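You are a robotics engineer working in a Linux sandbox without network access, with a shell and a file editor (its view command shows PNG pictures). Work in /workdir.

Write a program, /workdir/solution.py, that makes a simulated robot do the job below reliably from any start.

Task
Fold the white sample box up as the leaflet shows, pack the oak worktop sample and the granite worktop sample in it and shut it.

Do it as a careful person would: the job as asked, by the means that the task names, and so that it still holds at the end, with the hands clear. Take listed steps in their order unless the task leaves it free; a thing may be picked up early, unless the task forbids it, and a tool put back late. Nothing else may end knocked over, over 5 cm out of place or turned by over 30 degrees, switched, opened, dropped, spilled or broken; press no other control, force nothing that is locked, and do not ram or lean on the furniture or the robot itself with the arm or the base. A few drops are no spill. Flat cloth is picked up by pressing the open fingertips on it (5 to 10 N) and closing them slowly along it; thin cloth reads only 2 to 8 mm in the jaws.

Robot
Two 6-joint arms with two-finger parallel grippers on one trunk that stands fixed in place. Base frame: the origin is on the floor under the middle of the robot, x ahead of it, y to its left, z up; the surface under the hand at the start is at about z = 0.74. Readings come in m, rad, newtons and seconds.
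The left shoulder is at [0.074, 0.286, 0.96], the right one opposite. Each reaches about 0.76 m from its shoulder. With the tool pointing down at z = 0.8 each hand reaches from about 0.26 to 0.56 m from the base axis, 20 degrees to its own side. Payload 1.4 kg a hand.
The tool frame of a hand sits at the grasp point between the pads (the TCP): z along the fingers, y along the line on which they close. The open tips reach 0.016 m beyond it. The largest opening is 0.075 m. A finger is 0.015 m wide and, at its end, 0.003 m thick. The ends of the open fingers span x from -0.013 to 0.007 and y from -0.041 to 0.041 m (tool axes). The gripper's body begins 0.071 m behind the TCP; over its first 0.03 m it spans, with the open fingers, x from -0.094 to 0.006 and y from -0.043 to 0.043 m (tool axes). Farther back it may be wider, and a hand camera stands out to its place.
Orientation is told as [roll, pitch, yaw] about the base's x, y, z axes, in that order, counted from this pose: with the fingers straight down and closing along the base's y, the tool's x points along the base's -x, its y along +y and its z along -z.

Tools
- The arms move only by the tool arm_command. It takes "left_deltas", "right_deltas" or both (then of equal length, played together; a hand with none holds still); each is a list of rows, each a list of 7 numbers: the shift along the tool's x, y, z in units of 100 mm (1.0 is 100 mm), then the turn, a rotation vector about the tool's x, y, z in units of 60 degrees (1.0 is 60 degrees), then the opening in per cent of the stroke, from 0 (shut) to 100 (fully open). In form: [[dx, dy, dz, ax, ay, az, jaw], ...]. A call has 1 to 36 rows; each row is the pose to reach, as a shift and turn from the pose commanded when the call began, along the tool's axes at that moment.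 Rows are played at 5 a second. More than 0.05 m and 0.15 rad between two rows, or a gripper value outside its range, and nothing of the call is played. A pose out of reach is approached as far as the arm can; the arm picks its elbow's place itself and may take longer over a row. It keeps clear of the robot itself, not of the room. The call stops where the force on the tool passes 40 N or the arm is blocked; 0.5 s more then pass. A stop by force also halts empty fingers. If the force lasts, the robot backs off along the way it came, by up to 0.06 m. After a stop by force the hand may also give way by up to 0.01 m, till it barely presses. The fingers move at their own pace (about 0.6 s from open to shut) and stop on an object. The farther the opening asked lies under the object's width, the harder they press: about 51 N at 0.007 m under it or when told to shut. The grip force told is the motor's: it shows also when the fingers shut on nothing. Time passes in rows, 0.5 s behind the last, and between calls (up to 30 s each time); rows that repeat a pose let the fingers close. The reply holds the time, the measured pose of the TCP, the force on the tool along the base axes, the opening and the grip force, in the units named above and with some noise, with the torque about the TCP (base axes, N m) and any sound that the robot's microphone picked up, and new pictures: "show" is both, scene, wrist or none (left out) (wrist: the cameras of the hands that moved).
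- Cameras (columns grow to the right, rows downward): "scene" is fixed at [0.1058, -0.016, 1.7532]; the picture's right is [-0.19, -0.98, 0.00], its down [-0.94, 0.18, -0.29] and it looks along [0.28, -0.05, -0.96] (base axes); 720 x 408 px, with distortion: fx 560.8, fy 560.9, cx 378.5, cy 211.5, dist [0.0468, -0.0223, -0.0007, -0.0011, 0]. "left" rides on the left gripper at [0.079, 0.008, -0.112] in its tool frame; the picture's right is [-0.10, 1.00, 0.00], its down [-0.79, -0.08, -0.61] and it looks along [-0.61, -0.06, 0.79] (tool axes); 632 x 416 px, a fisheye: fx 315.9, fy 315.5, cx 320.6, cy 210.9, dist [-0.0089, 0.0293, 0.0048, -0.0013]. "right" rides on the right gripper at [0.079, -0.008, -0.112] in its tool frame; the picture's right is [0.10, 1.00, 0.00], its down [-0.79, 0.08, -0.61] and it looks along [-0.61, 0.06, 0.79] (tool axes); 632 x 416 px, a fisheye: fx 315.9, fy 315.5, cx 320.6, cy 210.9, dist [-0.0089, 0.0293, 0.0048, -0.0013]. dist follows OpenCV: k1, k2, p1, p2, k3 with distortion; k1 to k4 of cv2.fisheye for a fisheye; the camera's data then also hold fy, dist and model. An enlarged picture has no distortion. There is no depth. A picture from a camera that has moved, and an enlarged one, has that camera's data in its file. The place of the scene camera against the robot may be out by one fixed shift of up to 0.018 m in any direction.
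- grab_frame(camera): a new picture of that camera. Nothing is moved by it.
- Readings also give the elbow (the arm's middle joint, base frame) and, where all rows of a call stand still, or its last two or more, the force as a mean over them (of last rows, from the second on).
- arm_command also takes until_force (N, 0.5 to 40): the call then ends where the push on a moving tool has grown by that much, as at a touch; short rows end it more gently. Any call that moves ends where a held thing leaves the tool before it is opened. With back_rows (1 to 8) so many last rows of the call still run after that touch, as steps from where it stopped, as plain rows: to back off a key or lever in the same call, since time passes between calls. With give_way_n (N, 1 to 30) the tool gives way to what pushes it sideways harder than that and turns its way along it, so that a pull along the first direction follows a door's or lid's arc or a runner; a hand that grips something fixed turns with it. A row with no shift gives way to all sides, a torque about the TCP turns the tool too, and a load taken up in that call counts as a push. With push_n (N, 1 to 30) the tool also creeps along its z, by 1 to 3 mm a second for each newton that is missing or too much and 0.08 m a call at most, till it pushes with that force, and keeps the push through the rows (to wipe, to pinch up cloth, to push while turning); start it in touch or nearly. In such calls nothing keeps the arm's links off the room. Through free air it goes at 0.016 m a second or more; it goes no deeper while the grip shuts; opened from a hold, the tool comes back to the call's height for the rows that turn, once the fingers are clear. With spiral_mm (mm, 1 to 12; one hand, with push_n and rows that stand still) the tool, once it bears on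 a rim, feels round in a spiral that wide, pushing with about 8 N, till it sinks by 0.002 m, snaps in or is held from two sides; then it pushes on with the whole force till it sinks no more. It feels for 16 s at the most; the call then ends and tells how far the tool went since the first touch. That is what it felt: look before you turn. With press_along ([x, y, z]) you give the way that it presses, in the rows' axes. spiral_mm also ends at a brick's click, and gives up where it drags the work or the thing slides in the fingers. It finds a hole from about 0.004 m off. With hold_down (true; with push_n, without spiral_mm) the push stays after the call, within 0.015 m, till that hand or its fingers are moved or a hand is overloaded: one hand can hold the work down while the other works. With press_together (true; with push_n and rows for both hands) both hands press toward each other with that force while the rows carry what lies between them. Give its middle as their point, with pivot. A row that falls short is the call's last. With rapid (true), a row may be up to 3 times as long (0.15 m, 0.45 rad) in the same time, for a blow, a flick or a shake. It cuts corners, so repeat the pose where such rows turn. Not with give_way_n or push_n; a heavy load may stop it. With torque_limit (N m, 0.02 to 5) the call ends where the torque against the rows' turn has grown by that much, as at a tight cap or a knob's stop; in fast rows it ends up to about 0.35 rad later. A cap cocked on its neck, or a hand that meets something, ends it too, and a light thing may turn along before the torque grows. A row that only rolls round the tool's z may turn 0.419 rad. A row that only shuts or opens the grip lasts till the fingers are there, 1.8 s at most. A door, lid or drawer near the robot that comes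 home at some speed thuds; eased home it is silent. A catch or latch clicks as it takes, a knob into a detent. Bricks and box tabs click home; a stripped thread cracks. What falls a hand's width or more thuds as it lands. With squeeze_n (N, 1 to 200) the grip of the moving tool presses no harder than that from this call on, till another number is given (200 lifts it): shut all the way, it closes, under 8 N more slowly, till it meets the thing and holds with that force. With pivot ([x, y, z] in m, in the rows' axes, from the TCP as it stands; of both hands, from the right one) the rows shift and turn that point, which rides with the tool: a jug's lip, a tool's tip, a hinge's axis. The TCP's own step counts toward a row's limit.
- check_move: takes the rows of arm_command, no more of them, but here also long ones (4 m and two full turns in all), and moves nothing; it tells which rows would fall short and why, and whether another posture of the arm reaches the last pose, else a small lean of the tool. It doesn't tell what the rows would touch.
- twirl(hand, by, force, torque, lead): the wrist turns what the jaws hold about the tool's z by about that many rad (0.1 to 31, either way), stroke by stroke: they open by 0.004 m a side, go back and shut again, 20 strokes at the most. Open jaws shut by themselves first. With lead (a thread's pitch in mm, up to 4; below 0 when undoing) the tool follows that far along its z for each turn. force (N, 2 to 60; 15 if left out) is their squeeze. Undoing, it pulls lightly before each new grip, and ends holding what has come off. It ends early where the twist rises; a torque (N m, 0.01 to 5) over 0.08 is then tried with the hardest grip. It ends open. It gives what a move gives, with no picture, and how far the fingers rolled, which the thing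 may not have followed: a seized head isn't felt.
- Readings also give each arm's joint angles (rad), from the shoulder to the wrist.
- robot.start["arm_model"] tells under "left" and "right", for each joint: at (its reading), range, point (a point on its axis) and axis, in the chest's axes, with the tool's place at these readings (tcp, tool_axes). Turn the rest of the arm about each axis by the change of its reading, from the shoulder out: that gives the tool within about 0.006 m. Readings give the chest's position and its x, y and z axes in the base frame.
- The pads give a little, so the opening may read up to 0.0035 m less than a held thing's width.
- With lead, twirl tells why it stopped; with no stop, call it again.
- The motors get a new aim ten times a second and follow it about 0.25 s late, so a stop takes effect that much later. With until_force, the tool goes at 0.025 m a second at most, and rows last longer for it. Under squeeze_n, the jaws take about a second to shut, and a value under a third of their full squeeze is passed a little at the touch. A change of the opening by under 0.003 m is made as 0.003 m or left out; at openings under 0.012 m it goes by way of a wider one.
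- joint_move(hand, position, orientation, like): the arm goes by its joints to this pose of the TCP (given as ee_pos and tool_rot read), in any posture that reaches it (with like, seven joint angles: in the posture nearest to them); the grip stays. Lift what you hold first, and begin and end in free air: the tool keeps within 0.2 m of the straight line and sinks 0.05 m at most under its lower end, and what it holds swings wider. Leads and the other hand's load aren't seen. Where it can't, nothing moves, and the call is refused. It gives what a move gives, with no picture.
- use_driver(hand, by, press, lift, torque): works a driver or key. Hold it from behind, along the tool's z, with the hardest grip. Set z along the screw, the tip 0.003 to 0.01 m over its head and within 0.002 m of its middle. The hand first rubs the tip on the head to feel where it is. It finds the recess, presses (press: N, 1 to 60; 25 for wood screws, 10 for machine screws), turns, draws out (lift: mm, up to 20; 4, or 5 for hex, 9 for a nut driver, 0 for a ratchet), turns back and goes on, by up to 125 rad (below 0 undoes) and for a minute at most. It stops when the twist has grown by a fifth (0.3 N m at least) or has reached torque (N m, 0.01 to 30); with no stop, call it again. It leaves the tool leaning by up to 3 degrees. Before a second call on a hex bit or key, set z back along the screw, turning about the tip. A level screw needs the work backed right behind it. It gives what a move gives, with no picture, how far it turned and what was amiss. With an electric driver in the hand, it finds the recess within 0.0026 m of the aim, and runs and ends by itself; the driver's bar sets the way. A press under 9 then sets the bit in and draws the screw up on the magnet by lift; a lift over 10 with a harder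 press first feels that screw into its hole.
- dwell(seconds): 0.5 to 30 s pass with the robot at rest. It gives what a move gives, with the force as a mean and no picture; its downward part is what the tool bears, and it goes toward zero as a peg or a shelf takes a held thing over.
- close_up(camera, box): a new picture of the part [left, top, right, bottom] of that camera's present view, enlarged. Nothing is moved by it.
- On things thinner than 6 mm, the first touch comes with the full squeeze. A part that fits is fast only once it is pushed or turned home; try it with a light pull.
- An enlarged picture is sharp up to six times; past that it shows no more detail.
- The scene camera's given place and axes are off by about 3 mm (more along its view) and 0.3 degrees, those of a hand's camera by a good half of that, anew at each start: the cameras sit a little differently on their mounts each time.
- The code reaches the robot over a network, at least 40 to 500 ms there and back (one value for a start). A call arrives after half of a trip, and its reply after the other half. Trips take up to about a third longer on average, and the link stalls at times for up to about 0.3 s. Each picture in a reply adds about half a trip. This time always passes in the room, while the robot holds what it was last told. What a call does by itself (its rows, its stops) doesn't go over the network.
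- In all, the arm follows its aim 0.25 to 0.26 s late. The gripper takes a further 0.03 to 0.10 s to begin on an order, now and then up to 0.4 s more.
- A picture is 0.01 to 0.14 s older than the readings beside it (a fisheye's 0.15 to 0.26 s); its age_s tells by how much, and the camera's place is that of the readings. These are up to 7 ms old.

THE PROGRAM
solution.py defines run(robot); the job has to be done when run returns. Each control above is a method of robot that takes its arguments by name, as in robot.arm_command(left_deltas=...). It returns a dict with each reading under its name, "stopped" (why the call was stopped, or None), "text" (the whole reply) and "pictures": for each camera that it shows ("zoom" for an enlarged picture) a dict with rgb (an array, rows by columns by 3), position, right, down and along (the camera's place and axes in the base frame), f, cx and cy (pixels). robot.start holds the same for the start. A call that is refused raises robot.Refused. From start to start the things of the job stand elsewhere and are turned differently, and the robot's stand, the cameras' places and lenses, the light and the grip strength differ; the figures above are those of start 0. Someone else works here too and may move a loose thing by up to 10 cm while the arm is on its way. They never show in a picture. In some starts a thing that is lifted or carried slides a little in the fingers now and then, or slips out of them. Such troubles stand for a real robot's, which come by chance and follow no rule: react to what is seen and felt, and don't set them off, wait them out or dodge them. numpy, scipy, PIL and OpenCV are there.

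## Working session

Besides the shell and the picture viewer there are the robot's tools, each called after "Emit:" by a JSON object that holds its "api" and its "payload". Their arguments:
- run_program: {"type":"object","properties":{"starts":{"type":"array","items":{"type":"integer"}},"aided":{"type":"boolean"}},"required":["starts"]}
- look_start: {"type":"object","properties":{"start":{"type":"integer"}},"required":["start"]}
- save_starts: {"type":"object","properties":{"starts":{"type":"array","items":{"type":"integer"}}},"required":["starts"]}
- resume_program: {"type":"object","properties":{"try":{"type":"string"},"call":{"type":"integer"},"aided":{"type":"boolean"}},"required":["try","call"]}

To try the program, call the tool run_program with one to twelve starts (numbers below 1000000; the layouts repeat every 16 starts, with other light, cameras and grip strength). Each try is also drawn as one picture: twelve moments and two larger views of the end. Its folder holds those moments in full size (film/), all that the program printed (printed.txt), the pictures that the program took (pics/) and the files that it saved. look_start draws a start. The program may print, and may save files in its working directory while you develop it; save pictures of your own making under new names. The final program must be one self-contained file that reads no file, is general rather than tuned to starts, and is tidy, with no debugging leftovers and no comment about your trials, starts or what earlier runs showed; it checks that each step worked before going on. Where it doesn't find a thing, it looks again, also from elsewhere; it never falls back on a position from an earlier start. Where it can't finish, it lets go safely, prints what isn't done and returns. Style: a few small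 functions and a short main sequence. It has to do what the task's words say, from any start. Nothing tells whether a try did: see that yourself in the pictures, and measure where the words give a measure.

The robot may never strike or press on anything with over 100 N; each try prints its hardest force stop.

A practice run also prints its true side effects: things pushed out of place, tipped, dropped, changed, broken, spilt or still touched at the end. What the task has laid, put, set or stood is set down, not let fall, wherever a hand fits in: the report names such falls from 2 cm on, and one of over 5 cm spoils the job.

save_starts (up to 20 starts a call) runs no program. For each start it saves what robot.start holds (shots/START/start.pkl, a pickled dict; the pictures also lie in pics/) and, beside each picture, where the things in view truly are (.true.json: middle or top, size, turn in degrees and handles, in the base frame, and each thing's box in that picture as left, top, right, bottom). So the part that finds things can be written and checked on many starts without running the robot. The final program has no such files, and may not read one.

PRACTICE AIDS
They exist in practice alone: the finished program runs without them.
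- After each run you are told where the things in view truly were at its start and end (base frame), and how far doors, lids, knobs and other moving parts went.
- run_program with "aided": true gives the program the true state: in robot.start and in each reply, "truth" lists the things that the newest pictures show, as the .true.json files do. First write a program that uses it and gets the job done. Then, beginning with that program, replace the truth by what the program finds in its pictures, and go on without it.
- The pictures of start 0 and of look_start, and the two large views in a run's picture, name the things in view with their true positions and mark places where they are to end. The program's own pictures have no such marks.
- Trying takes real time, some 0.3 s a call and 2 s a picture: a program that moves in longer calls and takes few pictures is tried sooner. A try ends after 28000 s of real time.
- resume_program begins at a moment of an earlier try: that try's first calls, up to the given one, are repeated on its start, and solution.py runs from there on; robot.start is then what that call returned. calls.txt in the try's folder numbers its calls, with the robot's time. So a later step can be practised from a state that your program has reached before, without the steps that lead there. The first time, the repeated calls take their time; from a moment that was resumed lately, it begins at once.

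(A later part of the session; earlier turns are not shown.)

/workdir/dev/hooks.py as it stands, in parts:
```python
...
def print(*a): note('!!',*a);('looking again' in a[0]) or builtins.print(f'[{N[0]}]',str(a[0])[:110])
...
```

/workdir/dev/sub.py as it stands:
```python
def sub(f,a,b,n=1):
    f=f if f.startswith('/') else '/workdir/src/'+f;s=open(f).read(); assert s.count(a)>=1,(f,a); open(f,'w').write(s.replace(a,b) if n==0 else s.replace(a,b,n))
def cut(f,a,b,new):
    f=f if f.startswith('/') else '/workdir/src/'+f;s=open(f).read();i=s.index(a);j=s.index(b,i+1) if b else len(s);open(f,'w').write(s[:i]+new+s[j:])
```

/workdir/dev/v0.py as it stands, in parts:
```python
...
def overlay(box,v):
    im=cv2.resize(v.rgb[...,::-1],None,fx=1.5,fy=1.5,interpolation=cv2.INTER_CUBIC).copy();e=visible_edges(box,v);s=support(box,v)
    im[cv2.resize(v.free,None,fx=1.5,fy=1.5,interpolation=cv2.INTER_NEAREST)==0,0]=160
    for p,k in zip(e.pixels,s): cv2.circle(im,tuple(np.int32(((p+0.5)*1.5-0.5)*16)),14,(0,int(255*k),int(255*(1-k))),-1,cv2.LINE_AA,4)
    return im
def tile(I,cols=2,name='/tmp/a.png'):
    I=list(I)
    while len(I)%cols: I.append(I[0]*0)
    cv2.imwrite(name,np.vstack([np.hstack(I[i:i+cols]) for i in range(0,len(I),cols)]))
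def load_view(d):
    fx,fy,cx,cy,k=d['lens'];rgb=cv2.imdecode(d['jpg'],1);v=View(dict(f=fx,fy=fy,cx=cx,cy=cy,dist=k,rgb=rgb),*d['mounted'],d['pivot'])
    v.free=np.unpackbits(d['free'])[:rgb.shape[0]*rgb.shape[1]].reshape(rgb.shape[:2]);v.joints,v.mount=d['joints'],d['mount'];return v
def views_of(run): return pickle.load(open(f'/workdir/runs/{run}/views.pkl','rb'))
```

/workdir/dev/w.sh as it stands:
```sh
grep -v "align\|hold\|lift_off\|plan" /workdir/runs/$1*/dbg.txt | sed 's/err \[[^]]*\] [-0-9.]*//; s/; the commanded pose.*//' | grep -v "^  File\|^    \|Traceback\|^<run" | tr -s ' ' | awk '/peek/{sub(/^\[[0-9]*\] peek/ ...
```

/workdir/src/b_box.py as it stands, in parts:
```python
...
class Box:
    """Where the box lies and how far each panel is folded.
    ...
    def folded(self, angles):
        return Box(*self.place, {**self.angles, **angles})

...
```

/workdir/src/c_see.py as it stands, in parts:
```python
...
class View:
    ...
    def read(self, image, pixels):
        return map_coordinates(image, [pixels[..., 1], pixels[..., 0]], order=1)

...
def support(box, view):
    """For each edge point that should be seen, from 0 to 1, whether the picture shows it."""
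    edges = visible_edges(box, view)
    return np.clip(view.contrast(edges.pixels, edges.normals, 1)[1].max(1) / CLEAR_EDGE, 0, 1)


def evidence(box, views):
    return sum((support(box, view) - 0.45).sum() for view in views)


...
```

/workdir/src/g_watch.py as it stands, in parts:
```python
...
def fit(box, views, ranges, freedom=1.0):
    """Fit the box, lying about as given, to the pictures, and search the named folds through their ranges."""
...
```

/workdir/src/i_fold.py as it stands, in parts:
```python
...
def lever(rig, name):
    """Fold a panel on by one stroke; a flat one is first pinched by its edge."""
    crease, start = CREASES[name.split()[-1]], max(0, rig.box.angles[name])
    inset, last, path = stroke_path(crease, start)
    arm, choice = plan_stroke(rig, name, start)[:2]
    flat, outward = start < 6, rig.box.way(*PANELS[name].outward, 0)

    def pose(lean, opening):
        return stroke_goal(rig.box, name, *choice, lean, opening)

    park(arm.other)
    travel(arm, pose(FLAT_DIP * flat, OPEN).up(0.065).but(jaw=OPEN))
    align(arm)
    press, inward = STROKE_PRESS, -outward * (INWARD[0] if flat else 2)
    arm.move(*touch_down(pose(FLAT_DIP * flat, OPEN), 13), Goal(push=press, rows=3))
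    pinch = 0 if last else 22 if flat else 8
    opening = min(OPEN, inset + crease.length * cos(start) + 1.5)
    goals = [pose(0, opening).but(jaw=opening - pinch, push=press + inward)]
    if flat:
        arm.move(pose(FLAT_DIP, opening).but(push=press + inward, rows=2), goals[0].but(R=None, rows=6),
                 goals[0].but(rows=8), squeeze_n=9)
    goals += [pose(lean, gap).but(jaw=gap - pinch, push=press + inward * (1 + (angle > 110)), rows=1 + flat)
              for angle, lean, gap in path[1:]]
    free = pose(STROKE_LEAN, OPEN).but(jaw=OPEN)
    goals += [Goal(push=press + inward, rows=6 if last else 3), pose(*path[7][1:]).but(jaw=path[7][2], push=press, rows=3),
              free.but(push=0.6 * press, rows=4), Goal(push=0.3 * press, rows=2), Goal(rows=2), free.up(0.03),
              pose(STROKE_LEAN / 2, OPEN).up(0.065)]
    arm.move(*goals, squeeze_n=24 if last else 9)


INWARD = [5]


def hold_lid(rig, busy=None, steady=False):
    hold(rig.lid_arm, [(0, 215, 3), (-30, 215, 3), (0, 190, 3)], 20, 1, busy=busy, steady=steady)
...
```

```bash
cd /workdir; sh dev/w.sh 129 | cut -c1-150
```

```text
[111] lever r [ 68.8 -54.3 0.3] aim [ 70.4 -50. 3. ] F [-4.1 -0.6 20.7] o 74.3 
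[113] lever r [ 66.4 -52.5 -2.6] aim [ 70.4 -50. 3. ] F [ 8.6 -0.4 19.3] o 62.6 fs=4.2
[116] lever r [ 70.6 -49. 69.1] aim [ 70.4 -50. 68. ] F [-5. -1.8 -1.3] o 75.0 fs=12.0
[120] see nfe=4/-20* fs=11/12 moved [-1.9 1.5 -0.7] 0.96 0.88
[124] lever l [ 57.6 214.7 1.1] aim [ 58.1 213. 3. ] F [-4. 0.7 18.7] o 74.3 
[126] lever l [ 55.1 214.4 -1.1] aim [ 58.1 213. 3. ] F [ 5.6 -0.4 18.8] o 64.1 fw=4.3
[129] lever l [ 57.7 212.9 68.6] aim [ 58.1 213. 68. ] F [-5.6 1.8 0.3] o 74.8 fw=12.4
[133] see nfe=4/-20* fw=12/12 moved [-4.7 0.8 -0.1] 0.94 0.76
[136] lever l [ -1.3 249.7 1. ] aim [ 0. 245.7 3. ] F [-2.6 -1. 19.1] o 74.3 
[138] lever l [ -2.3 246.9 1. ] aim [ 0. 245.7 3. ] F [-2.2 5.3 20.9] o 60.8 flap=4.5
[141] lever l [ -1.5 246.9 66.2] aim [ 0. 245.7 68. ] F [ 5.2 -1.7 -1.4] o 75.0 flap=25.9
[145] see flap=22/26 nfe=3/-20* moved [-1.8 2.5 -0. ] 0.95 0.78
[148] lever l [-64.3 228.5 1. ] aim [-58.1 226. 3. ] F [ 0.4 0.1 16.1] o 75.0 
[150] lever l [-58. 227.9 0.9] aim [-58.1 226. 3. ] F [-7.1 -0. 20.3] o 60.9 nw=3.8
[153] lever l [-59.7 226.6 66.2] aim [-58.1 226. 68. ] F [ 3.4 -1.1 -1.3] o 75.0 nw=25.7
[157] see nfe=3/-20* nw=24/26 moved [-0.2 1.1 0.3] 0.89 0.79
[157] real 135
```

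```bash
cd /workdir/dev; python - <<'E'
exec(open('sub.py').read())
sub('i_fold.py',"INWARD = [5]\n\n\n","");sub('i_fold.py',"INWARD[0]","5")
E
grep -v align ../runs/127_start1/dbg.txt | sed -n '/^\[2[0-9][0-9]\]/,$p' | sed 's/err \[[^]]*\] [-0-9.]*//' | tr -s ' ' | cut -c1-130 | head -42
```

```text
[206] see moved [19.6 4.1 3.5] 0.79 0.86
[210] STOP stopped in row 36 (right hand): the arm was blocked (hand on something outside); the comma ['move', 'play', 'play']
[210] !! fold the far side up: stopped in row 36 (right hand): the arm was blocked (hand on something outside); the commanded pose
[215] swing
[217] see fs=7/7 moved [-4. -2.5 -0.8] 0.99 0.84
[224] see fs=20/23 moved [ 2.2 -0.8 0.5] 0.99 0.84
[231] see fs=37/37 moved [ 0.4 -0.6 0.2] 1.00 0.84
[238] see fs=57/57 moved [0.2 1.5 0.1] 0.99 0.84
[246] STOP stopped in row 14 (right hand): the arm was blocked; the commanded pose is now the measure ['move', 'play', 'play']
[251] swing
[256] see fs=80/78 ffe=-2/0 fbe=-3/0 moved [-62.8 7. -14.1] 0.85
[267] see moved [ 64.4 -10.9 14.9] 0.87
[274] STOP stopped in row 14 (right hand): the arm was blocked; the commanded pose is now the measure ['move', 'play', 'play']
[279] swing
[284] see fs=86/84 ffe=-11/-7 fbe=-8/-8 moved [-59.8 7.5 -12.2] 0.88
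[295] see moved [65.3 -4.8 12.5] 0.95
[310] see nfe=89/89 moved [-1. -1.5 -1.1] 0.96 0.84
[325] see ffe=92/88 moved [-0.8 -1.5 0.1] 0.90 0.82
[344] see front=46/44 top=111/48* moved [ 0.5 -1.5 -0. ] 0.82 0.81
[352] STOP stopped in row 10 (right hand): the held thing left the tool; the commanded pose is now th ['move', 'play', 'play']
[354] STOP stopped in row 5 (right hand): the held thing left the tool; the commanded pose is now the ['move', 'play', 'play']
[357] STOP stopped in row 4 (right hand): the held thing left the tool; the commanded pose is now the ['move', 'play', 'play']
[364] STOP stopped in row 3 (right hand): the held thing left the tool; the commanded pose is now the ['move', 'play', 'play']
[365] STOP stopped in row 7 (right hand): the held thing left the tool; the commanded pose is now the ['move', 'play', 'play']
[379] see front=38/24* top=68/39* inner=66/1* fs=89/84* moved [ 15.1 6.3 -31.3] 0.70
[388] see front=38/24* top=68/39* inner=66/1* moved [-15. -14.6 31.4] 0.70
[399] STOP stopped in row 3 (right hand): the held thing left the tool; the commanded pose is now the ['move', 'play', 'play']
[404] STOP stopped in row 6 (right hand): the held thing left the tool; the commanded pose is now the ['move', 'play', 'play']
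[419] see front=98/49* top=56/19* inner=66/-0* fs=88/84* moved [ 9.4 11.4 -29.9] 0.60
[421] !! slide the box within reach: the box is not as it was; looking again
[429] see front=90/49* top=90/19* inner=90/-0* fs=90/84* moved [-2.5 11.7 -1.1] 0.36
[438] see front=90/49* top=90/19* inner=90/-0* fs=90/84* moved [-12.1 -31.3 27.4] 0.82
[460] see front=35/25* top=45/19* inner=66/-0* nfe=92/82* moved [ 2.7 -1.8 0.6] 0.66 0.86
[487] see front=41/12* top=35/18* inner=63/-1* nfe=88/82* fs=89/84* moved [ 2.7 14.5 -0.2] 0.67 0.88
[493] !! roll the front wall over and lock it: the box is not as it was; looking again
[501] swing
[504] see front=34/12* top=46/18* inner=66/-1* nfe=89/82* moved [0.8 0.1 0.2] 0.66 0.88
[534] see front=13/12 top=42/21* inner=66/-1* nfe=89/71* moved [-0.1 -2.7 -0. ] 0.86
[534] !! END could not roll the front wall over and lock it
[534] ['fold_box', 'fold_front', 'ensure']
[534] real 1123
```

```bash
cd /workdir/dev; grep -h "see fs=[78]" ../runs/12[57]_start*/dbg.txt | sed 's/ffe.*moved//; s/err.*//' | tr -s ' ' | tr '\n' ';' | cut -c1-1200; echo; grep -h "see front=[345].*top" ../runs/1[12][57]_start*/dbg.txt | grep -v inner= | sed 's/moved.*\]//' | tr '\n' ';'; cat > /tmp/v.py <<'E'
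exec(open('v0.py').read())
V=[d for d in views_of('127_start1') if d['n'] in(343,344)];vs=[load_view(d) for d in V];b=Box(*V[0]['box'][0],V[0]['box'][1]);I=[]
for t in (48,111):
    f=fit(b.folded({'front':45,'top':t}),vs,{});print(t,f.angles['front'],f.angles['top'],[round(evidence(f,[v])) for v in vs],[len(support(f,v)) for v in vs])
    I+=[cv2.resize(overlay(f,v),None,fx=.7,fy=.7,interpolation=cv2.INTER_AREA) for v in vs]
f=fit(b.folded({'front':45,'top':48}),vs,{})
print([(t,round(evidence(f.folded({'top':t}),vs))) for t in range(20,112,6)])
tile(I)
E
python /tmp/v.py
```

```text
[124] see fs=84/84 [-6.5 1. -1.8] ;[158] see fs=88/87 [-69.1 -6.6 -3.2] ;[219] see fs=82/80 [-0.2 -0.9 0.6] ;[234] see fs=87/85 [-31.7 3.8 -8. ] ;[269] see fs=82/81 [-1. -2.6 -0. ] ;[283] see fs=88/87 [1.9 0.4 0.1] ;[52] see fs=8/8 moved [3.6 1.6 0.1] ;[103] see fs=83/83 [-8.1 -6. -2.2] ;[137] see fs=88/86 [-72.1 -3.1 -6.4] ;[63] see fs=8/8 moved [-3.1 1.7 0. ] ;[98] see fs=84/82 [-5. 1.9 -1.8] ;[135] see fs=88/87 [-71.8 -2.6 -3.7] ;[231] see fs=83/81 [-71.7 -6.7 -1.3] ;[257] see fs=87/86 [-80. -9. -2.4] ;[180] see fs=7/7 moved [-3.1 -0.9 -0.6] ;[217] see fs=7/7 moved [-4. -2.5 -0.8] ;[256] see fs=80/78 [-62.8 7. -14.1] ;[284] see fs=86/84 [-59.8 7.5 -12.2] ;[105] see fs=82/80 [-71.1 21.9 3.5] ;[141] see fs=86/85 [-68.5 2.6 -0.4] ;[87] see fs=83/83 [-7.1 -4.1 -2.1] ;[130] see fs=88/86 [-69.6 -5.2 -3.4] ;

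[265] see front=46/44 top=44/46  3.2 0.75 0.75;[290] see front=43/45 top=49/45  -1.4 0.89 0.89;[243] see front=43/45 top=49/44* ffe=90/85*  -0.7 0.89 0.93;[277] see front=42/44 top=50/46  0.0 0.87 0.80;[275] see front=44/44 top=47/44  -0.8 0.85 0.89;[293] see front=38/45* top=60/43*  -0.0 0.76 0.76;[333] see front=41/45 top=55/42*  2.9 0.87 0.82;[275] see front=44/44 top=48/46  -1.3 0.90 0.90;[257] see front=44/43 top=49/49  -0.6 0.92 0.88;[317] see front=42/45 top=48/43*  -0.0 0.88 0.87;[344] see front=46/44 top=111/48*  -0.2 0.82 0.81;[259] see front=47/44 top=40/45*  1.2 0.93 0.98;[295] see front=45/45 top=46/46  -1.3 0.92 0.89;48 43.59825234529756 48.505151180887076 [160, 79] [422, 274]
111 44.952748686172946 110.80187688230365 [162, 88] [420, 255]
[(20, 206), (26, 204), (32, 202), (38, 207), (44, 209), (50, 273), (56, 263), (62, 236), (68, 225), (74, 226), (80, 238), (86, 234), (92, 211), (98, 213), (104, 217), (110, 245)]
```

View /tmp/a.png

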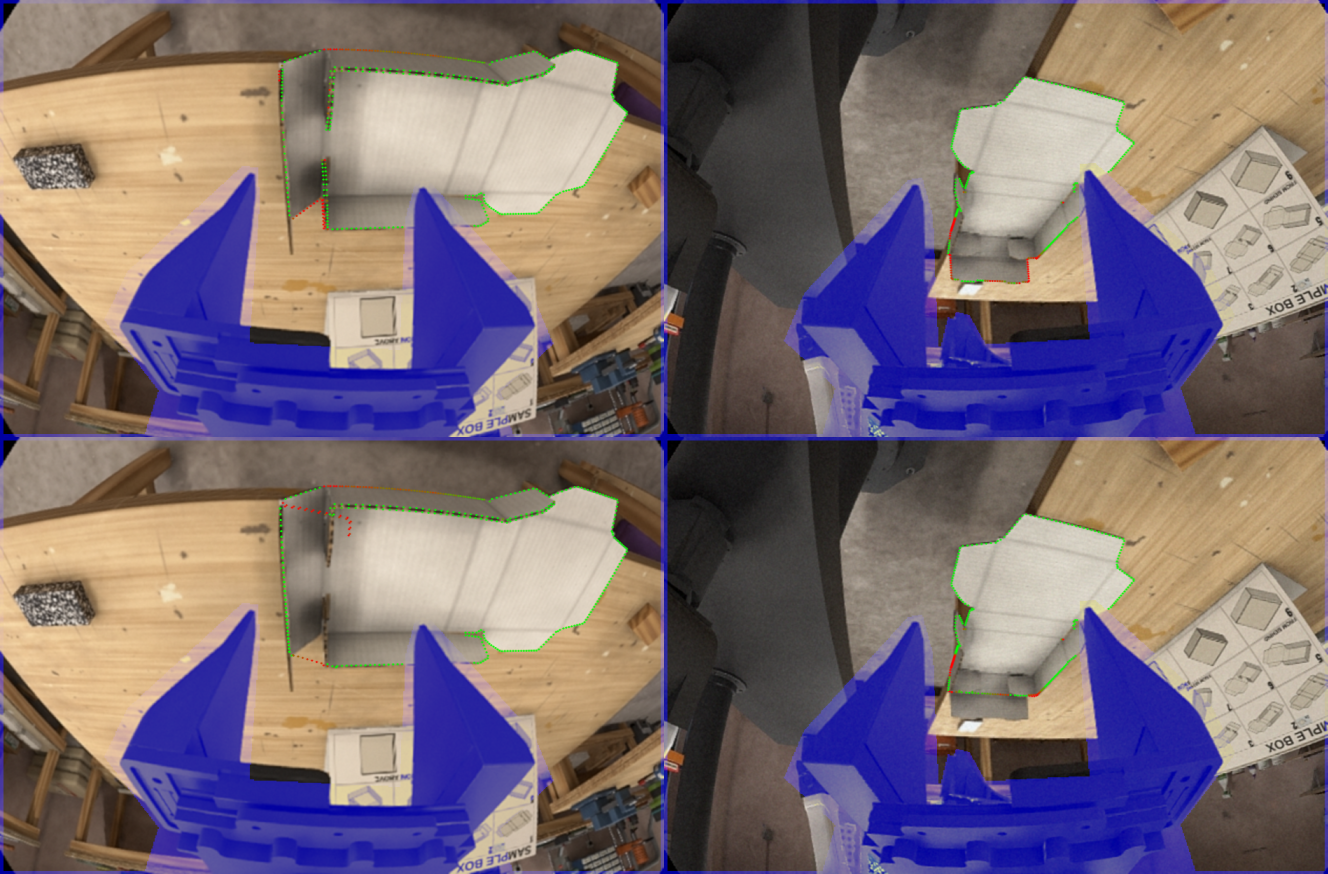

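```bash
cd /workdir; ls src dev; wc -l src/*; cat src/z_main.py
```

```text
dev:
an1.py
an2.py
an3.py
an4.py
an5.py
base.py
c1.py
c2.py
c3.py
cal
cal2.pkl
crop.py
d.sh
dbg.txt
dry.sh
e1.py
e2.py
e3.py
e4.py
e5.py
e6.py
e7.py
e8.py
e9.py
f1.py
f2.py
f3.py
f4.py
f5.py
fake.py
fitcam.py
g1.py
g2.py
geo.py
h1.py
h2.py
hooks.py
kin.py
lg.py
lib.py
lib2.py
lib3.py
lib4.py
mk.sh
mont.py
off.py
s.sh
sub.py
t.py
t1.py
t10.py
t11.py
t12.py
t2.py
t3.py
t4.py
t5.py
t6.py
t7.py
t8.py
t9.py
top.py
v0.py
v1.py
v2.py
w.sh

src:
a_base.py
b_box.py
c_see.py
d_arm.py
e_plan.py
f_find.py
g_watch.py
h_touch.py
i_fold.py
j_lid.py
k_samples.py
z_main.py
  151 src/a_base.py
  141 src/b_box.py
  268 src/c_see.py
  235 src/d_arm.py
  157 src/e_plan.py
  104 src/f_find.py
   73 src/g_watch.py
   98 src/h_touch.py
  300 src/i_fold.py
  105 src/j_lid.py
  190 src/k_samples.py
  174 src/z_main.py
 1996 total
# ------------------------------------------------------------------- the job

def ensure(rig, what, done, action, check, tries=4):
    """Repeat an action till a look shows that it has worked."""
    for _ in range(tries):
        if done():
            return
        try:
            action()
        except Setback as setback:
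            print(f'{what}: {setback}; looking again')
            let_go(rig)
        check()
    if not done():
        raise Unfinished(f'could not {what}')


def slide_box(rig):
    """Grip a standing side and slide the box to the work place."""
    def way():
        return [rig.box.shifted((work_place(rig).place - rig.box.place) * share) for share in np.linspace(0, 1, 4)]

    sides = [(name, PANELS[name].outward[0]) for name in ('near side', 'far side') if rig.box.angles[name] > 70]
    option = choose(option for (name, s), arm in itertools.product(sides, rig.arms)
                    for option in grip_options(arm, way(), name, [(122 * s, y) for y in (30, 0, 50, -30)], (-s, 0)))
    park(option.arm.other)
    take(option, {}, 38)
    path = [grip_goal(shape, *option.choice).but(rows=4) for shape in way()[1:]]
    option.arm.move(*path, Goal(rows=2), *letting_go(path[-1]))


def tidy_up(rig):
    """Clear the samples out of the way and bring the box to the work place, once it can be gripped."""
    def placed():
        x, y, yaw = rig.box.place - work_place(rig).place
        return np.hypot(x, y) < 0.014 and abs(yaw) < 4.5

    if max(rig.box.angles['near side'], rig.box.angles['far side']) < 74:
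        return
    for name in list(rig.samples):
        ensure(rig, f'move the {name} sample aside', lambda: packed(rig, name) or not in_the_way(rig, rig.samples[name]),
               lambda: carry_sample(rig, name, side_spots), lambda: find_samples(rig, [name]))
    ensure(rig, 'slide the box within reach', placed, lambda: slide_box(rig), lambda: inspect(rig, {}))


def at_work_place(rig, action):
    """Do an action with the box at the work place or, if it cannot be reached there, a little off it."""
    for rig.nudge in (rig.nudge, 0.025, -0.025, 0.045, -0.045, 0):
        tidy_up(rig)
        try:
            return action()
        except NoWay:
            let_go(rig)
    raise NoWay('no way to reach it')


def fold(rig, what, action, least, ranges, *expected, tries=4, slack=0):
    """Repeat an action till the folds have their least angles; ranges tell what the folds may come to.

    Folds that come within the slack of these angles get three more tries and then pass.
    """
    def repeat(short, tries):
        ensure(rig, what, lambda: all(rig.box.angles[name] >= angle - short for name, angle in least.items()),
               lambda: at_work_place(rig, action), lambda: inspect(rig, ranges, *expected), tries)

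    rig.nudge = 0
    repeat(slack, tries)
    with contextlib.suppress(Unfinished):
        repeat(0, 3)
    repeat(slack, tries)


def fold_up(rig, name):
    fold(rig, f'fold the {name} up', lambda: lever(rig, name), {name: CREASES[name.split()[-1]].least},
         {name: (0, 110)}, *({name: angle} for angle in (15, 35, 60, 85)), tries=14, slack=6)


def fold_sides(rig):
    """Begin with the side that is easier to reach where the box happens to lie."""
    def trouble(where):
        try:
            return plan_stroke(rig, f'{where} side', 0).cost - rig.box.angles[f'{where} side']
        except NoWay:
            return np.inf

    def stand_up(name):
        with contextlib.suppress(NoWay):
            if rig.box.angles[name] > 36:
                return press_side(rig, name)
        lever(rig, name)

    for where in sorted(('near', 'far'), key=trouble):
        side, ears = f'{where} side', (f'{where} front ear', f'{where} back ear')
        fold_up(rig, side)
        fold(rig, f'stand the {side} upright', lambda: stand_up(side), {side: 85},
             {side: (10, 100), **dict.fromkeys(ears, (-36, 4))}, {side: 88, **dict.fromkeys(ears, -16)}, tries=7, slack=8)


def fold_ears(rig, end):
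    for name in (f'near {end} ear', f'far {end} ear'):
        fold(rig, f'fold the {name} in', lambda: fold_ear(rig, name), {name: 79}, {name: (-30, 110)}, {name: 87}, slack=9)


def fold_front(rig):
    def rolled():
        return rig.box.angles['front'] > 82

    def roll():
        at_work_place(rig, lambda: (lock_front if rolled() else roll_front)(rig))

    def look():
        inspect(rig, {'front': (20, 96), 'top': (10, 96)}, LOCKED, SPRUNG)
        rig.box = rig.box.folded(LOCKED if rolled() else {})

    fold(rig, 'raise the front wall', lambda: crease_front(rig), {'front': 33, 'top': 33},
         {'front': (0, 96), 'top': (0, 110)}, front_folds(45, 47, 0))
    ensure(rig, 'roll the front wall over and lock it', lambda: rig.clicked and rolled(), roll, look, 6)


def fold_box(rig):
    fold_sides(rig)
    fold_ears(rig, 'front')
    fold_front(rig)
    fold_ears(rig, 'back')
    for name in ('near wing', 'far wing', 'flap'):
        rig.near_wing_due = name == 'near wing'
        fold_up(rig, name)
    ranges = {'back': (0, 70), 'lid': (-4, 30)}
    fold(rig, 'lift the lid', lambda: lift_lid(rig), {'back': 14}, ranges, {'back': 19})
    fold(rig, 'raise the back wall', lambda: raise_back(rig), {'back': 28}, ranges, {'back': 35})


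def pack_samples(rig):
    def look_again(name):
        inspect(rig, {})
        find_samples(rig, [name])

    def carry(name):
        at_work_place(rig, lambda: carry_sample(rig, name, box_spots))

    for name in ('oak', 'granite'):
        ensure(rig, f'pack the {name} sample', lambda: packed(rig, name), lambda: carry(name), lambda: look_again(name), 6)


def shut_box(rig):
    """Shut the lid till it is seen to stay down and to hide the oak, as an open box has much the same outline."""
    def shut():
        return rig.box.angles['back'] > 82 and rig.box.angles['lid'] > 88

    def look():
        ranges, sprung = {'back': (10, 80), 'lid': (0, 80), 'flap': (30, 100)}, {'back': 50, 'lid': 43, 'flap': 68}
        view = inspect(rig, {**ranges, 'back': (10, 94), 'lid': (0, 100)}, sprung, {'back': 88, 'lid': 95, 'flap': 85})
        inside = np.linalg.norm(PLAN - rig.box.centre[:2], axis=2) < 0.11
        if shut() and spot_sample('oak', view, inside, rig.box.folded(sprung))[0] > 0.55:
            rig.box = rig.box.folded(sprung)
            inspect(rig, ranges)

    ensure(rig, 'shut the lid', shut, lambda: at_work_place(rig, lambda: shut_lid(rig)), look, 6)


def run(robot):
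    rig = Rig(robot)
    try:
        survey(rig)
        find_samples(rig, ('oak', 'granite'))
        fold_box(rig)
        pack_samples(rig)
        shut_box(rig)
        print('The box is folded, packed and shut.')
    except (Unfinished, Setback) as trouble:
        print(f'Not finished: {trouble}.')
        let_go(rig)
    with contextlib.suppress(Setback):
        park(*rig.arms)
```

```bash
cd /workdir; cat src/i_fold.py
```

```text
# ------------------------------------------------------------------- folding

# A panel that is levered up: its length, how far it is bent, the least angle that it
# must spring back to, and places along its hinge where the hand may stand.
Crease = namedtuple('Crease', 'length goal least stands')
CREASES = {'side': Crease(50, 155, 44, (0, -25, 25, -50, 50)), 'wing': Crease(42, 170, 86, (213, 200, 226)),
           'flap': Crease(43, 108, 48, (0, -20, 20))}
FLAT_DIP, STROKE_LEAN = -3.5, 35
STROKE_PRESS = -22 * UP


def stroke_path(crease, start):
    """One stroke that levers a panel up between the fingers, one of which stands on its parent.

    Returns how far inside the hinge that finger stands, whether the stroke gets
    to the goal, and rows of the fold's angle, the hand's lean and the opening.
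    """
    length, goal = crease[:2]
    inset, leans = min(52, 70 - 4 * (start < 6) - length * cos(start)), np.linspace(0, STROKE_LEAN, 8)
    reach = (length * sin(start) + 1.5 + inset * sin(leans)) / length
    last, square = reach[-1] > 1.15, STROKE_LEAN + 90
    angles = np.minimum(goal, leans + np.degrees(np.arcsin(np.minimum(reach, 1))))
    end = goal if last else angles[-1]
    if last:
        angles = np.linspace(start, min(goal, square), 8)
    path = [(angle, lean, min(OPEN, inset * cos(lean) + length * cos(angle - lean) + 1.5))
            for angle, lean in zip(angles, leans)]
    for angle in np.linspace(angles[-1], end, int((end - angles[-1]) / 7) + 2)[1:]:
        radius = inset * sin(STROKE_LEAN)
        x, z = inset + radius * cos(angle) + 1.4 * sin(angle), radius * sin(angle) - 1.4 * cos(angle) - 1.4
        path.append((angle, np.degrees(np.arctan2(z, x)), np.hypot(x, z)) if angle > square else path[-1])
    return inset, last, path


def stroke_goal(box, name, inset, stand, skew, flip, lean, opening):
    """The pose of a stroke, given by the fingertip that stands inside the hinge."""
    panel = PANELS[name]
    outward = box.way(*panel.outward, 0)
    hinge = np.cross(outward, UP)
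    R = about(hinge, lean) @ about(outward, skew) @ frame(-UP, flip * hinge)
    foot = np.array(panel.outward) * (panel.hinge - inset) + np.abs(panel.outward[::-1]) * stand
    return Goal(box.at(*foot, 3), R, tip=finger(R, -outward, opening + 2) + (leading(R, -UP) - TIP) * [1, 0, 0])


def plan_stroke(rig, name, start):
    crease = CREASES[name.split()[-1]]
    inset, _, path = stroke_path(crease, start)
    clouds = [obstacles(rig, {name: angle}) for angle in (start, path[3][0], path[7][0], path[-1][0])]

    def options():
        for stand, skew, flip in itertools.product(crease.stands, (0, -10, 10, -20, 20, -30, 30), (1, -1)):
            pose = functools.partial(stroke_goal, rig.box, name, inset, stand, skew, flip)
            first = pose(FLAT_DIP * (start < 6), OPEN)
            if first.point[0] < rig.table_edge + 0.025:
                continue
            pressed = [goal.but(push=STROKE_PRESS) for goal in (first, *(pose(*path[k][1:]) for k in (3, 7, -1)))]
            free = first.up(0.065), pose(STROKE_LEAN, OPEN).up(0.03), pose(STROKE_LEAN / 2, OPEN).up(0.065)
            stations = [(goal, clouds[0]) for goal in free] + list(zip(pressed, clouds))
            for arm in rig.arms:
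                cost = max(0, 22 - arm.strength(pressed[2])) / 10 + abs(skew) / 60 + abs(stand - crease.stands[0]) / 400
                yield Option(arm, (inset, stand, skew, flip), cost, stations)

    return choose(options())


def lever(rig, name):
    """Fold a panel on by one stroke; a flat one is first pinched by its edge."""
    crease, start = CREASES[name.split()[-1]], max(0, rig.box.angles[name])
    inset, last, path = stroke_path(crease, start)
    arm, choice = plan_stroke(rig, name, start)[:2]
    flat, outward = start < 6, rig.box.way(*PANELS[name].outward, 0)

    def pose(lean, opening):
        return stroke_goal(rig.box, name, *choice, lean, opening)

    park(arm.other)
    travel(arm, pose(FLAT_DIP * flat, OPEN).up(0.065).but(jaw=OPEN))
    align(arm)
    press, inward = STROKE_PRESS, -outward * (5 if flat else 2)
    arm.move(*touch_down(pose(FLAT_DIP * flat, OPEN), 13), Goal(push=press, rows=3))
    pinch = 0 if last else 22 if flat else 8
    opening = min(OPEN, inset + crease.length * cos(start) + 1.5)
    goals = [pose(0, opening).but(jaw=opening - pinch, push=press + inward)]
    if flat:
        arm.move(pose(FLAT_DIP, opening).but(push=press + inward, rows=2), goals[0].but(R=None, rows=6),
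                 goals[0].but(rows=8), squeeze_n=9)
    goals += [pose(lean, gap).but(jaw=gap - pinch, push=press + inward * (1 + (angle > 110)), rows=1 + flat)
              for angle, lean, gap in path[1:]]
    free = pose(STROKE_LEAN, OPEN).but(jaw=OPEN)
    goals += [Goal(push=press + inward, rows=6 if last else 3), pose(*path[7][1:]).but(jaw=path[7][2], push=press, rows=3),
              free.but(push=0.6 * press, rows=4), Goal(push=0.3 * press, rows=2), Goal(rows=2), free.up(0.03),
              pose(STROKE_LEAN / 2, OPEN).up(0.065)]
    arm.move(*goals, squeeze_n=24 if last else 9)


def hold_lid(rig, busy=None, steady=False):
    hold(rig.lid_arm, [(0, 215, 3), (-30, 215, 3), (0, 190, 3)], 20, 1, busy=busy, steady=steady)


def side_goal(box, name, stand, lean, skew, spin, angle, force=0, gap=0):
    """The pose in which the shut fingertips push a side over from outside, or wait a gap short of it."""
    sign = PANELS[name].outward[0]
    edge, axes = box.folded({name: angle}).on(name, 136.5 * sign, stand, -CARD / 2 - gap)
    outward, upright = box.way(sign, 0, 0), max(angle, 90)
    R = about(np.cross(UP, outward), lean) @ about(outward, skew) @ frame(-UP, box.way(0, spin, 0))
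    return Goal(edge - 9 * MM * (outward * cos(upright) + UP * sin(upright)), R, 0,
                force * unit(axes[:, 2] - 0.3 * UP * (angle > 120)), 2, leading(R, -outward))


def press_side(rig, name):
    """Push a side over and press it down hard, as its ears resist, so that it springs back to upright."""
    arm, start = rig.front_arm, rig.box.angles[name]
    force, clouds = 26 if start < 80 else 28, [obstacles(rig, {name: angle}) for angle in (start, 150)]

    def options():
        for choice in itertools.product((0, -20, -40), (0, 15, -15), (0, 15, -15, 30, -30), (1, -1)):
            first, last = side_goal(rig.box, name, *choice, start, 0, 12), side_goal(rig.box, name, *choice, 152, force)
            cost = max(0, 32 - arm.strength(last)) / 10 + np.abs(choice[:3]) @ (0.004, 0.01, 0.01)
            yield Option(arm, choice, cost, [(first.up(0.05), clouds[0]), (first, clouds[0]), (last, clouds[1])])

    def pose(*state):
        return side_goal(rig.box, name, *option.choice, *state)

    option = choose(options())
    park(arm)
    hold_lid(rig, sweep(option))
    travel(arm, pose(start, 0, 12).up(0.05))
    align(arm, steady=True)
    over = [pose(angle, np.interp(angle, (start, 140), (0.5, 6))) for angle in np.linspace(start, 140, 8)]
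    arm.move(pose(start, 0, 12), Goal(), *over, over[-1])
    arm.move(pose(152, force).but(rows=6), pose(152, force).but(rows=8), pressing=True)
    arm.move(over[-1].but(rows=4), *(pose(angle) for angle in (125, 110, 95, 85)), pose(85, 0, 10).up(0.05))
    lift_off(arm.other)


def fold_ear(rig, name, goal=160):
    """Swing an ear well in, so that it springs back to square, while the other hand holds the box."""
    side, (_, end) = PANELS[name].parent, PANELS[name].outward
    across, start, rest = PANELS[side].outward[0], rig.box.angles[name], 0.6 * (goal - 15)
    arm, skews = rig.front_arm if end < 0 else rig.lid_arm, (0, -6, 6, -15, 15, -30, 30)
    spot = (134, 120.5) if name == 'far back ear' else (130 * across, 117.3 * end)

    def cost(skew, flip):
        """The fingers' broad heel had best point away from the hinge, or else be tilted up off the side."""
        lean = skew * across * end
        if flip * across * end > 0:
            return 0.3 + abs(lean - 6) / 60 + max(0, -lean / 6)
        return abs(lean) / 60 + (end > 0) * max(0, lean / 15)

    def options():
        for lead in (0, 15, 30, 45):
            shapes = [rig.box.folded({side: 89, name: angle}) for angle in (*np.linspace(start + lead, goal, 6), rest)]
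            for option in grip_options(arm, shapes, name, [spot], (-across, 0), skews, cost):
                yield option._replace(choice=(lead, option.choice), cost=option.cost + lead / 40)

    option = choose(options())
    lead, choice = option.choice
    park(arm)
    if end < 0:
        hold_lid(rig, sweep(option))
    else:
        hold(arm.other, [(0, -73, 52), (-45, -73, 52), (45, -73, 52)], 14, -1, (35, 25, 45), sweep(option))
    pose = take(option._replace(choice=choice), {side: 89, name: start + lead}, min(OPEN, 40 + 0.8 * lead))
    there = [pose({side: 89, name: angle}).but(push=-1.5 * UP) for angle in np.linspace(start + lead, goal, 12)[1:]]
    back = [pose({side: 89, name: angle}) for angle in np.linspace(goal, rest, 5)[1:]]
    arm.move(*there, there[-1].but(rows=4))
    arm.move(*back, *letting_go(back[-1], 27))
    lift_off(arm.other)


def front_folds(front, top, inner, *_):
    return {'front': front, 'top': top, 'inner': inner}


SPRUNG = front_folds(52, 45, 66)
# The three folds of the front wall, and the forces along the wall and across it that crease them.
FRONT_PATH = ((14, 10, 6, 0, 1), (20, 25, 8, 0.3, 4), (26, 50, 8, 0, 5), (26, 75, 8, 0, 4), (22, 102, 8, 0, 2),
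              (40, 84, 6, 2, 2), (60, 66, 3, 3.5, 2), (84, 50, 0, 4.5, 3), (65, 52, 0, 2, 1), (46, 54, 0, 0, 0))


def reach_under_front(option):
    """Get one finger under the flat front edge while the other hand tips the box up by its side."""
    arm, rig = option.arm, option.arm.rig
    R = grip_goal(rig.box.folded(front_folds(0, 36, 0)), *option.choice).R
    park(arm.other)
    travel(arm, Goal(rig.box.at(0, -196, 50), R, 36, tip=finger(R, -UP, 40)))
    align(arm)
    spots = [(-127, y) for y in (10, 30, 50)]
    side = take(choose(grip_options(arm.other, [rig.box], 'near side', spots, (1, 0)), body(arm)), {}, 38, True)({})
    arm.other.move(side.up(0.028).but(push=0.6 * UP, rows=4))
    arm.move(Goal(rig.box.at(0, -196, 6)), Goal(rows=2), Goal(rig.box.at(0, -166, 6), rows=4), Goal())
    arm.other.move(side.but(rows=4), *letting_go(side))


def crease_front(rig):
    """Grip the front's end and bend its top fold and its foot, so that it stays half curled."""
    arm, box = rig.front_arm, rig.box
    shapes = [box.folded(front_folds(*FRONT_PATH[k])) for k in (0, 2, 4, 7, 9)]
    option = choose(grip_options(arm, shapes, 'inner', [(0, -175)], (0, 1), (0, -12, 12, -25, 25)))

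    def pose(front, top, inner, along, across):
        shape = rig.box.folded(front_folds(front, top, inner))
        goal, fold = grip_goal(shape, *option.choice), shape.on('inner', 0, -132.3)[0]
        push = shape.way(0, sin(front), cos(front)) * along + shape.way(0, cos(front), -sin(front)) * across
        return goal.but(point=fold, tip=goal.R.T @ (fold - goal.point), push=push, rows=2)

    if box.on('inner', 0, -181)[0][2] < TABLE + 0.02:
        reach_under_front(option)
        hold_lid(rig, sweep(option), steady=True)
        first = grip_goal(rig.box.folded(front_folds(*FRONT_PATH[0])), *option.choice)
        arm.move(first.but(jaw=0, push=1.5 * UP, rows=4), Goal(push=1.5 * UP, rows=2))
        if arm.opening() < 1:
            raise Setback('the fingers missed the card')
    else:
        hold_lid(rig, sweep(option))
        take(option, {}, 45)
    path = [pose(*row) for row in FRONT_PATH]
    arm.move(*path[1:3], path[2], *path[3:5], path[4])
    arm.move(*path[5:8], path[7].but(rows=4), *path[8:], *letting_go(path[-1].but(push=None), 34))
    lift_off(arm.other)


# The three folds as the front is rolled over, and the force inwards and upwards.
ROLL_PATH = ((78, 86, 6, 1, -4.5), (84, 98, 8, 2, -6.5), (89, 110, 9, 2.5, -7.5), (90, 119, 12, 3, -7.5),
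             (90, 120, 22, 3, -7), (90, 120, 31, 3, -7), (90, 102, 54, 3, -6), (90, 82, 80, 3, -5), (90, 66, 105, 3, -4))


def roll_path(box):
    """Rows of the outer fingertip's place, the span to the inner one and the force, for rolling the front over."""
    def tips(*folds):
        shape = box.folded(front_folds(*folds))
        return shape.on('front', 0, -99.5, -1.5)[0], *shape.on('inner', 0, -162.3, -1.5)

    outer, inner, _ = tips(*ROLL_PATH[0])
    span, now = inner - outer, [box.angles[name] for name in ('front', 'top', 'inner')]
    path = [(tips(*now)[1] - span + box.way(0, *shift) * MM, span, None) for shift in ((-25, 45), (-22, 0))]
    for *folds, force in ((*now, 0), (60, 64, 2, 1.2), (72, 75, 4, 3)):
        _, inner, R = tips(*folds)
        path.append((inner - span, span, force * R[:, 2]))
    for row in ROLL_PATH:
        outer, inner, _ = tips(*row)
        path.append((outer, inner - outer, box.way(0, *row[3:])))
    return path


def roll_front(rig):
    """Raise the curled front between the open fingers, close them so that it rolls over the ears, and lock it."""
    arm, points = rig.front_arm, obstacles(rig, front_folds(90, 90, 90))

    def poses(skew, flip):
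        for point, span, push in roll_path(rig.box):
            way, opening = unit(span), np.linalg.norm(span) / MM
            R = about(way, skew) @ frame(np.cross(way, rig.box.way(1, 0, 0)) * rig.box.lid_side, rig.box.way(flip, 0, 0))
            yield Goal(point, R, opening, push, 2, finger(R, -way, opening))

    option = choose(Option(arm, choice, abs(choice[0]) / 60, [(goal, points) for goal in poses(*choice)])
                    for choice in itertools.product((0, -12, 12, -25, 25), (1, -1)))
    park(arm)
    hold_lid(rig, sweep(option))
    travel(arm, next(poses(*option.choice)))
    align(arm)
    path = list(poses(*option.choice))
    for part in (path[1:6], path[6:9], path[9:11], path[11:]):
        arm.move(*part, part[-1])
    rig.box = rig.box.folded(LOCKED)
    drive_tabs(arm, option.choice[1])


def wall_pinch(box, flip):
    return Goal(box.at(0, -73.5, 23), frame(-UP, box.way(flip, 0, 0)), tip=TIP)


def drive_tabs(arm, flip):
    """Pinch the double wall lightly and slide down it, which drags the tabs into their slots, then seat it from above."""
    rig, pinch = arm.rig, wall_pinch(arm.rig.box, flip)
    across = max((about(UP, turn) @ pinch.R for turn in (50, -50)), key=lambda R: joint_room(arm.posture(pinch.tcp, R)))
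    for jaw in (6.7, 7.6, 5.6):
        down = pinch.up(-0.012).but(push=-26 * UP)
        arm.move(pinch.but(rows=2), Goal(jaw=jaw), Goal(push=-2 * UP, rows=4))
        arm.move(down.but(rows=8), down, pressing=True)
        crest = Goal(np.r_[arm.pose(TIP)[0][:2], TABLE + 0.054] + rig.box.way(0, 3 * MM, 0), tip=TIP)
        arm.move(arm.relax(), Goal(jaw=17), Goal(rows=2))
        if rig.clicked:
            break
    arm.move(Goal(jaw=24), crest.up(0.015), Goal(R=across, jaw=0), *touch_down(crest, 13))
    arm.move(Goal(push=-29 * UP, rows=8), Goal(push=-29 * UP, rows=4), pressing=True)
    lift_off(arm)
    lift_off(arm.other)


def lock_front(rig):
    """Lock a front wall that stands rolled over with its tabs short of their slots."""
    arm, points = rig.front_arm, obstacles(rig)
    option = choose(Option(arm, flip, 0, [(wall_pinch(rig.box, flip).up(height), points) for height in (0.06, 0)])
                    for flip in (1, -1))
    park(arm)
    hold_lid(rig, sweep(option))
    travel(arm, wall_pinch(rig.box, option.choice).up(0.06).but(jaw=36))
    align(arm)
    drive_tabs(arm, option.choice)
```

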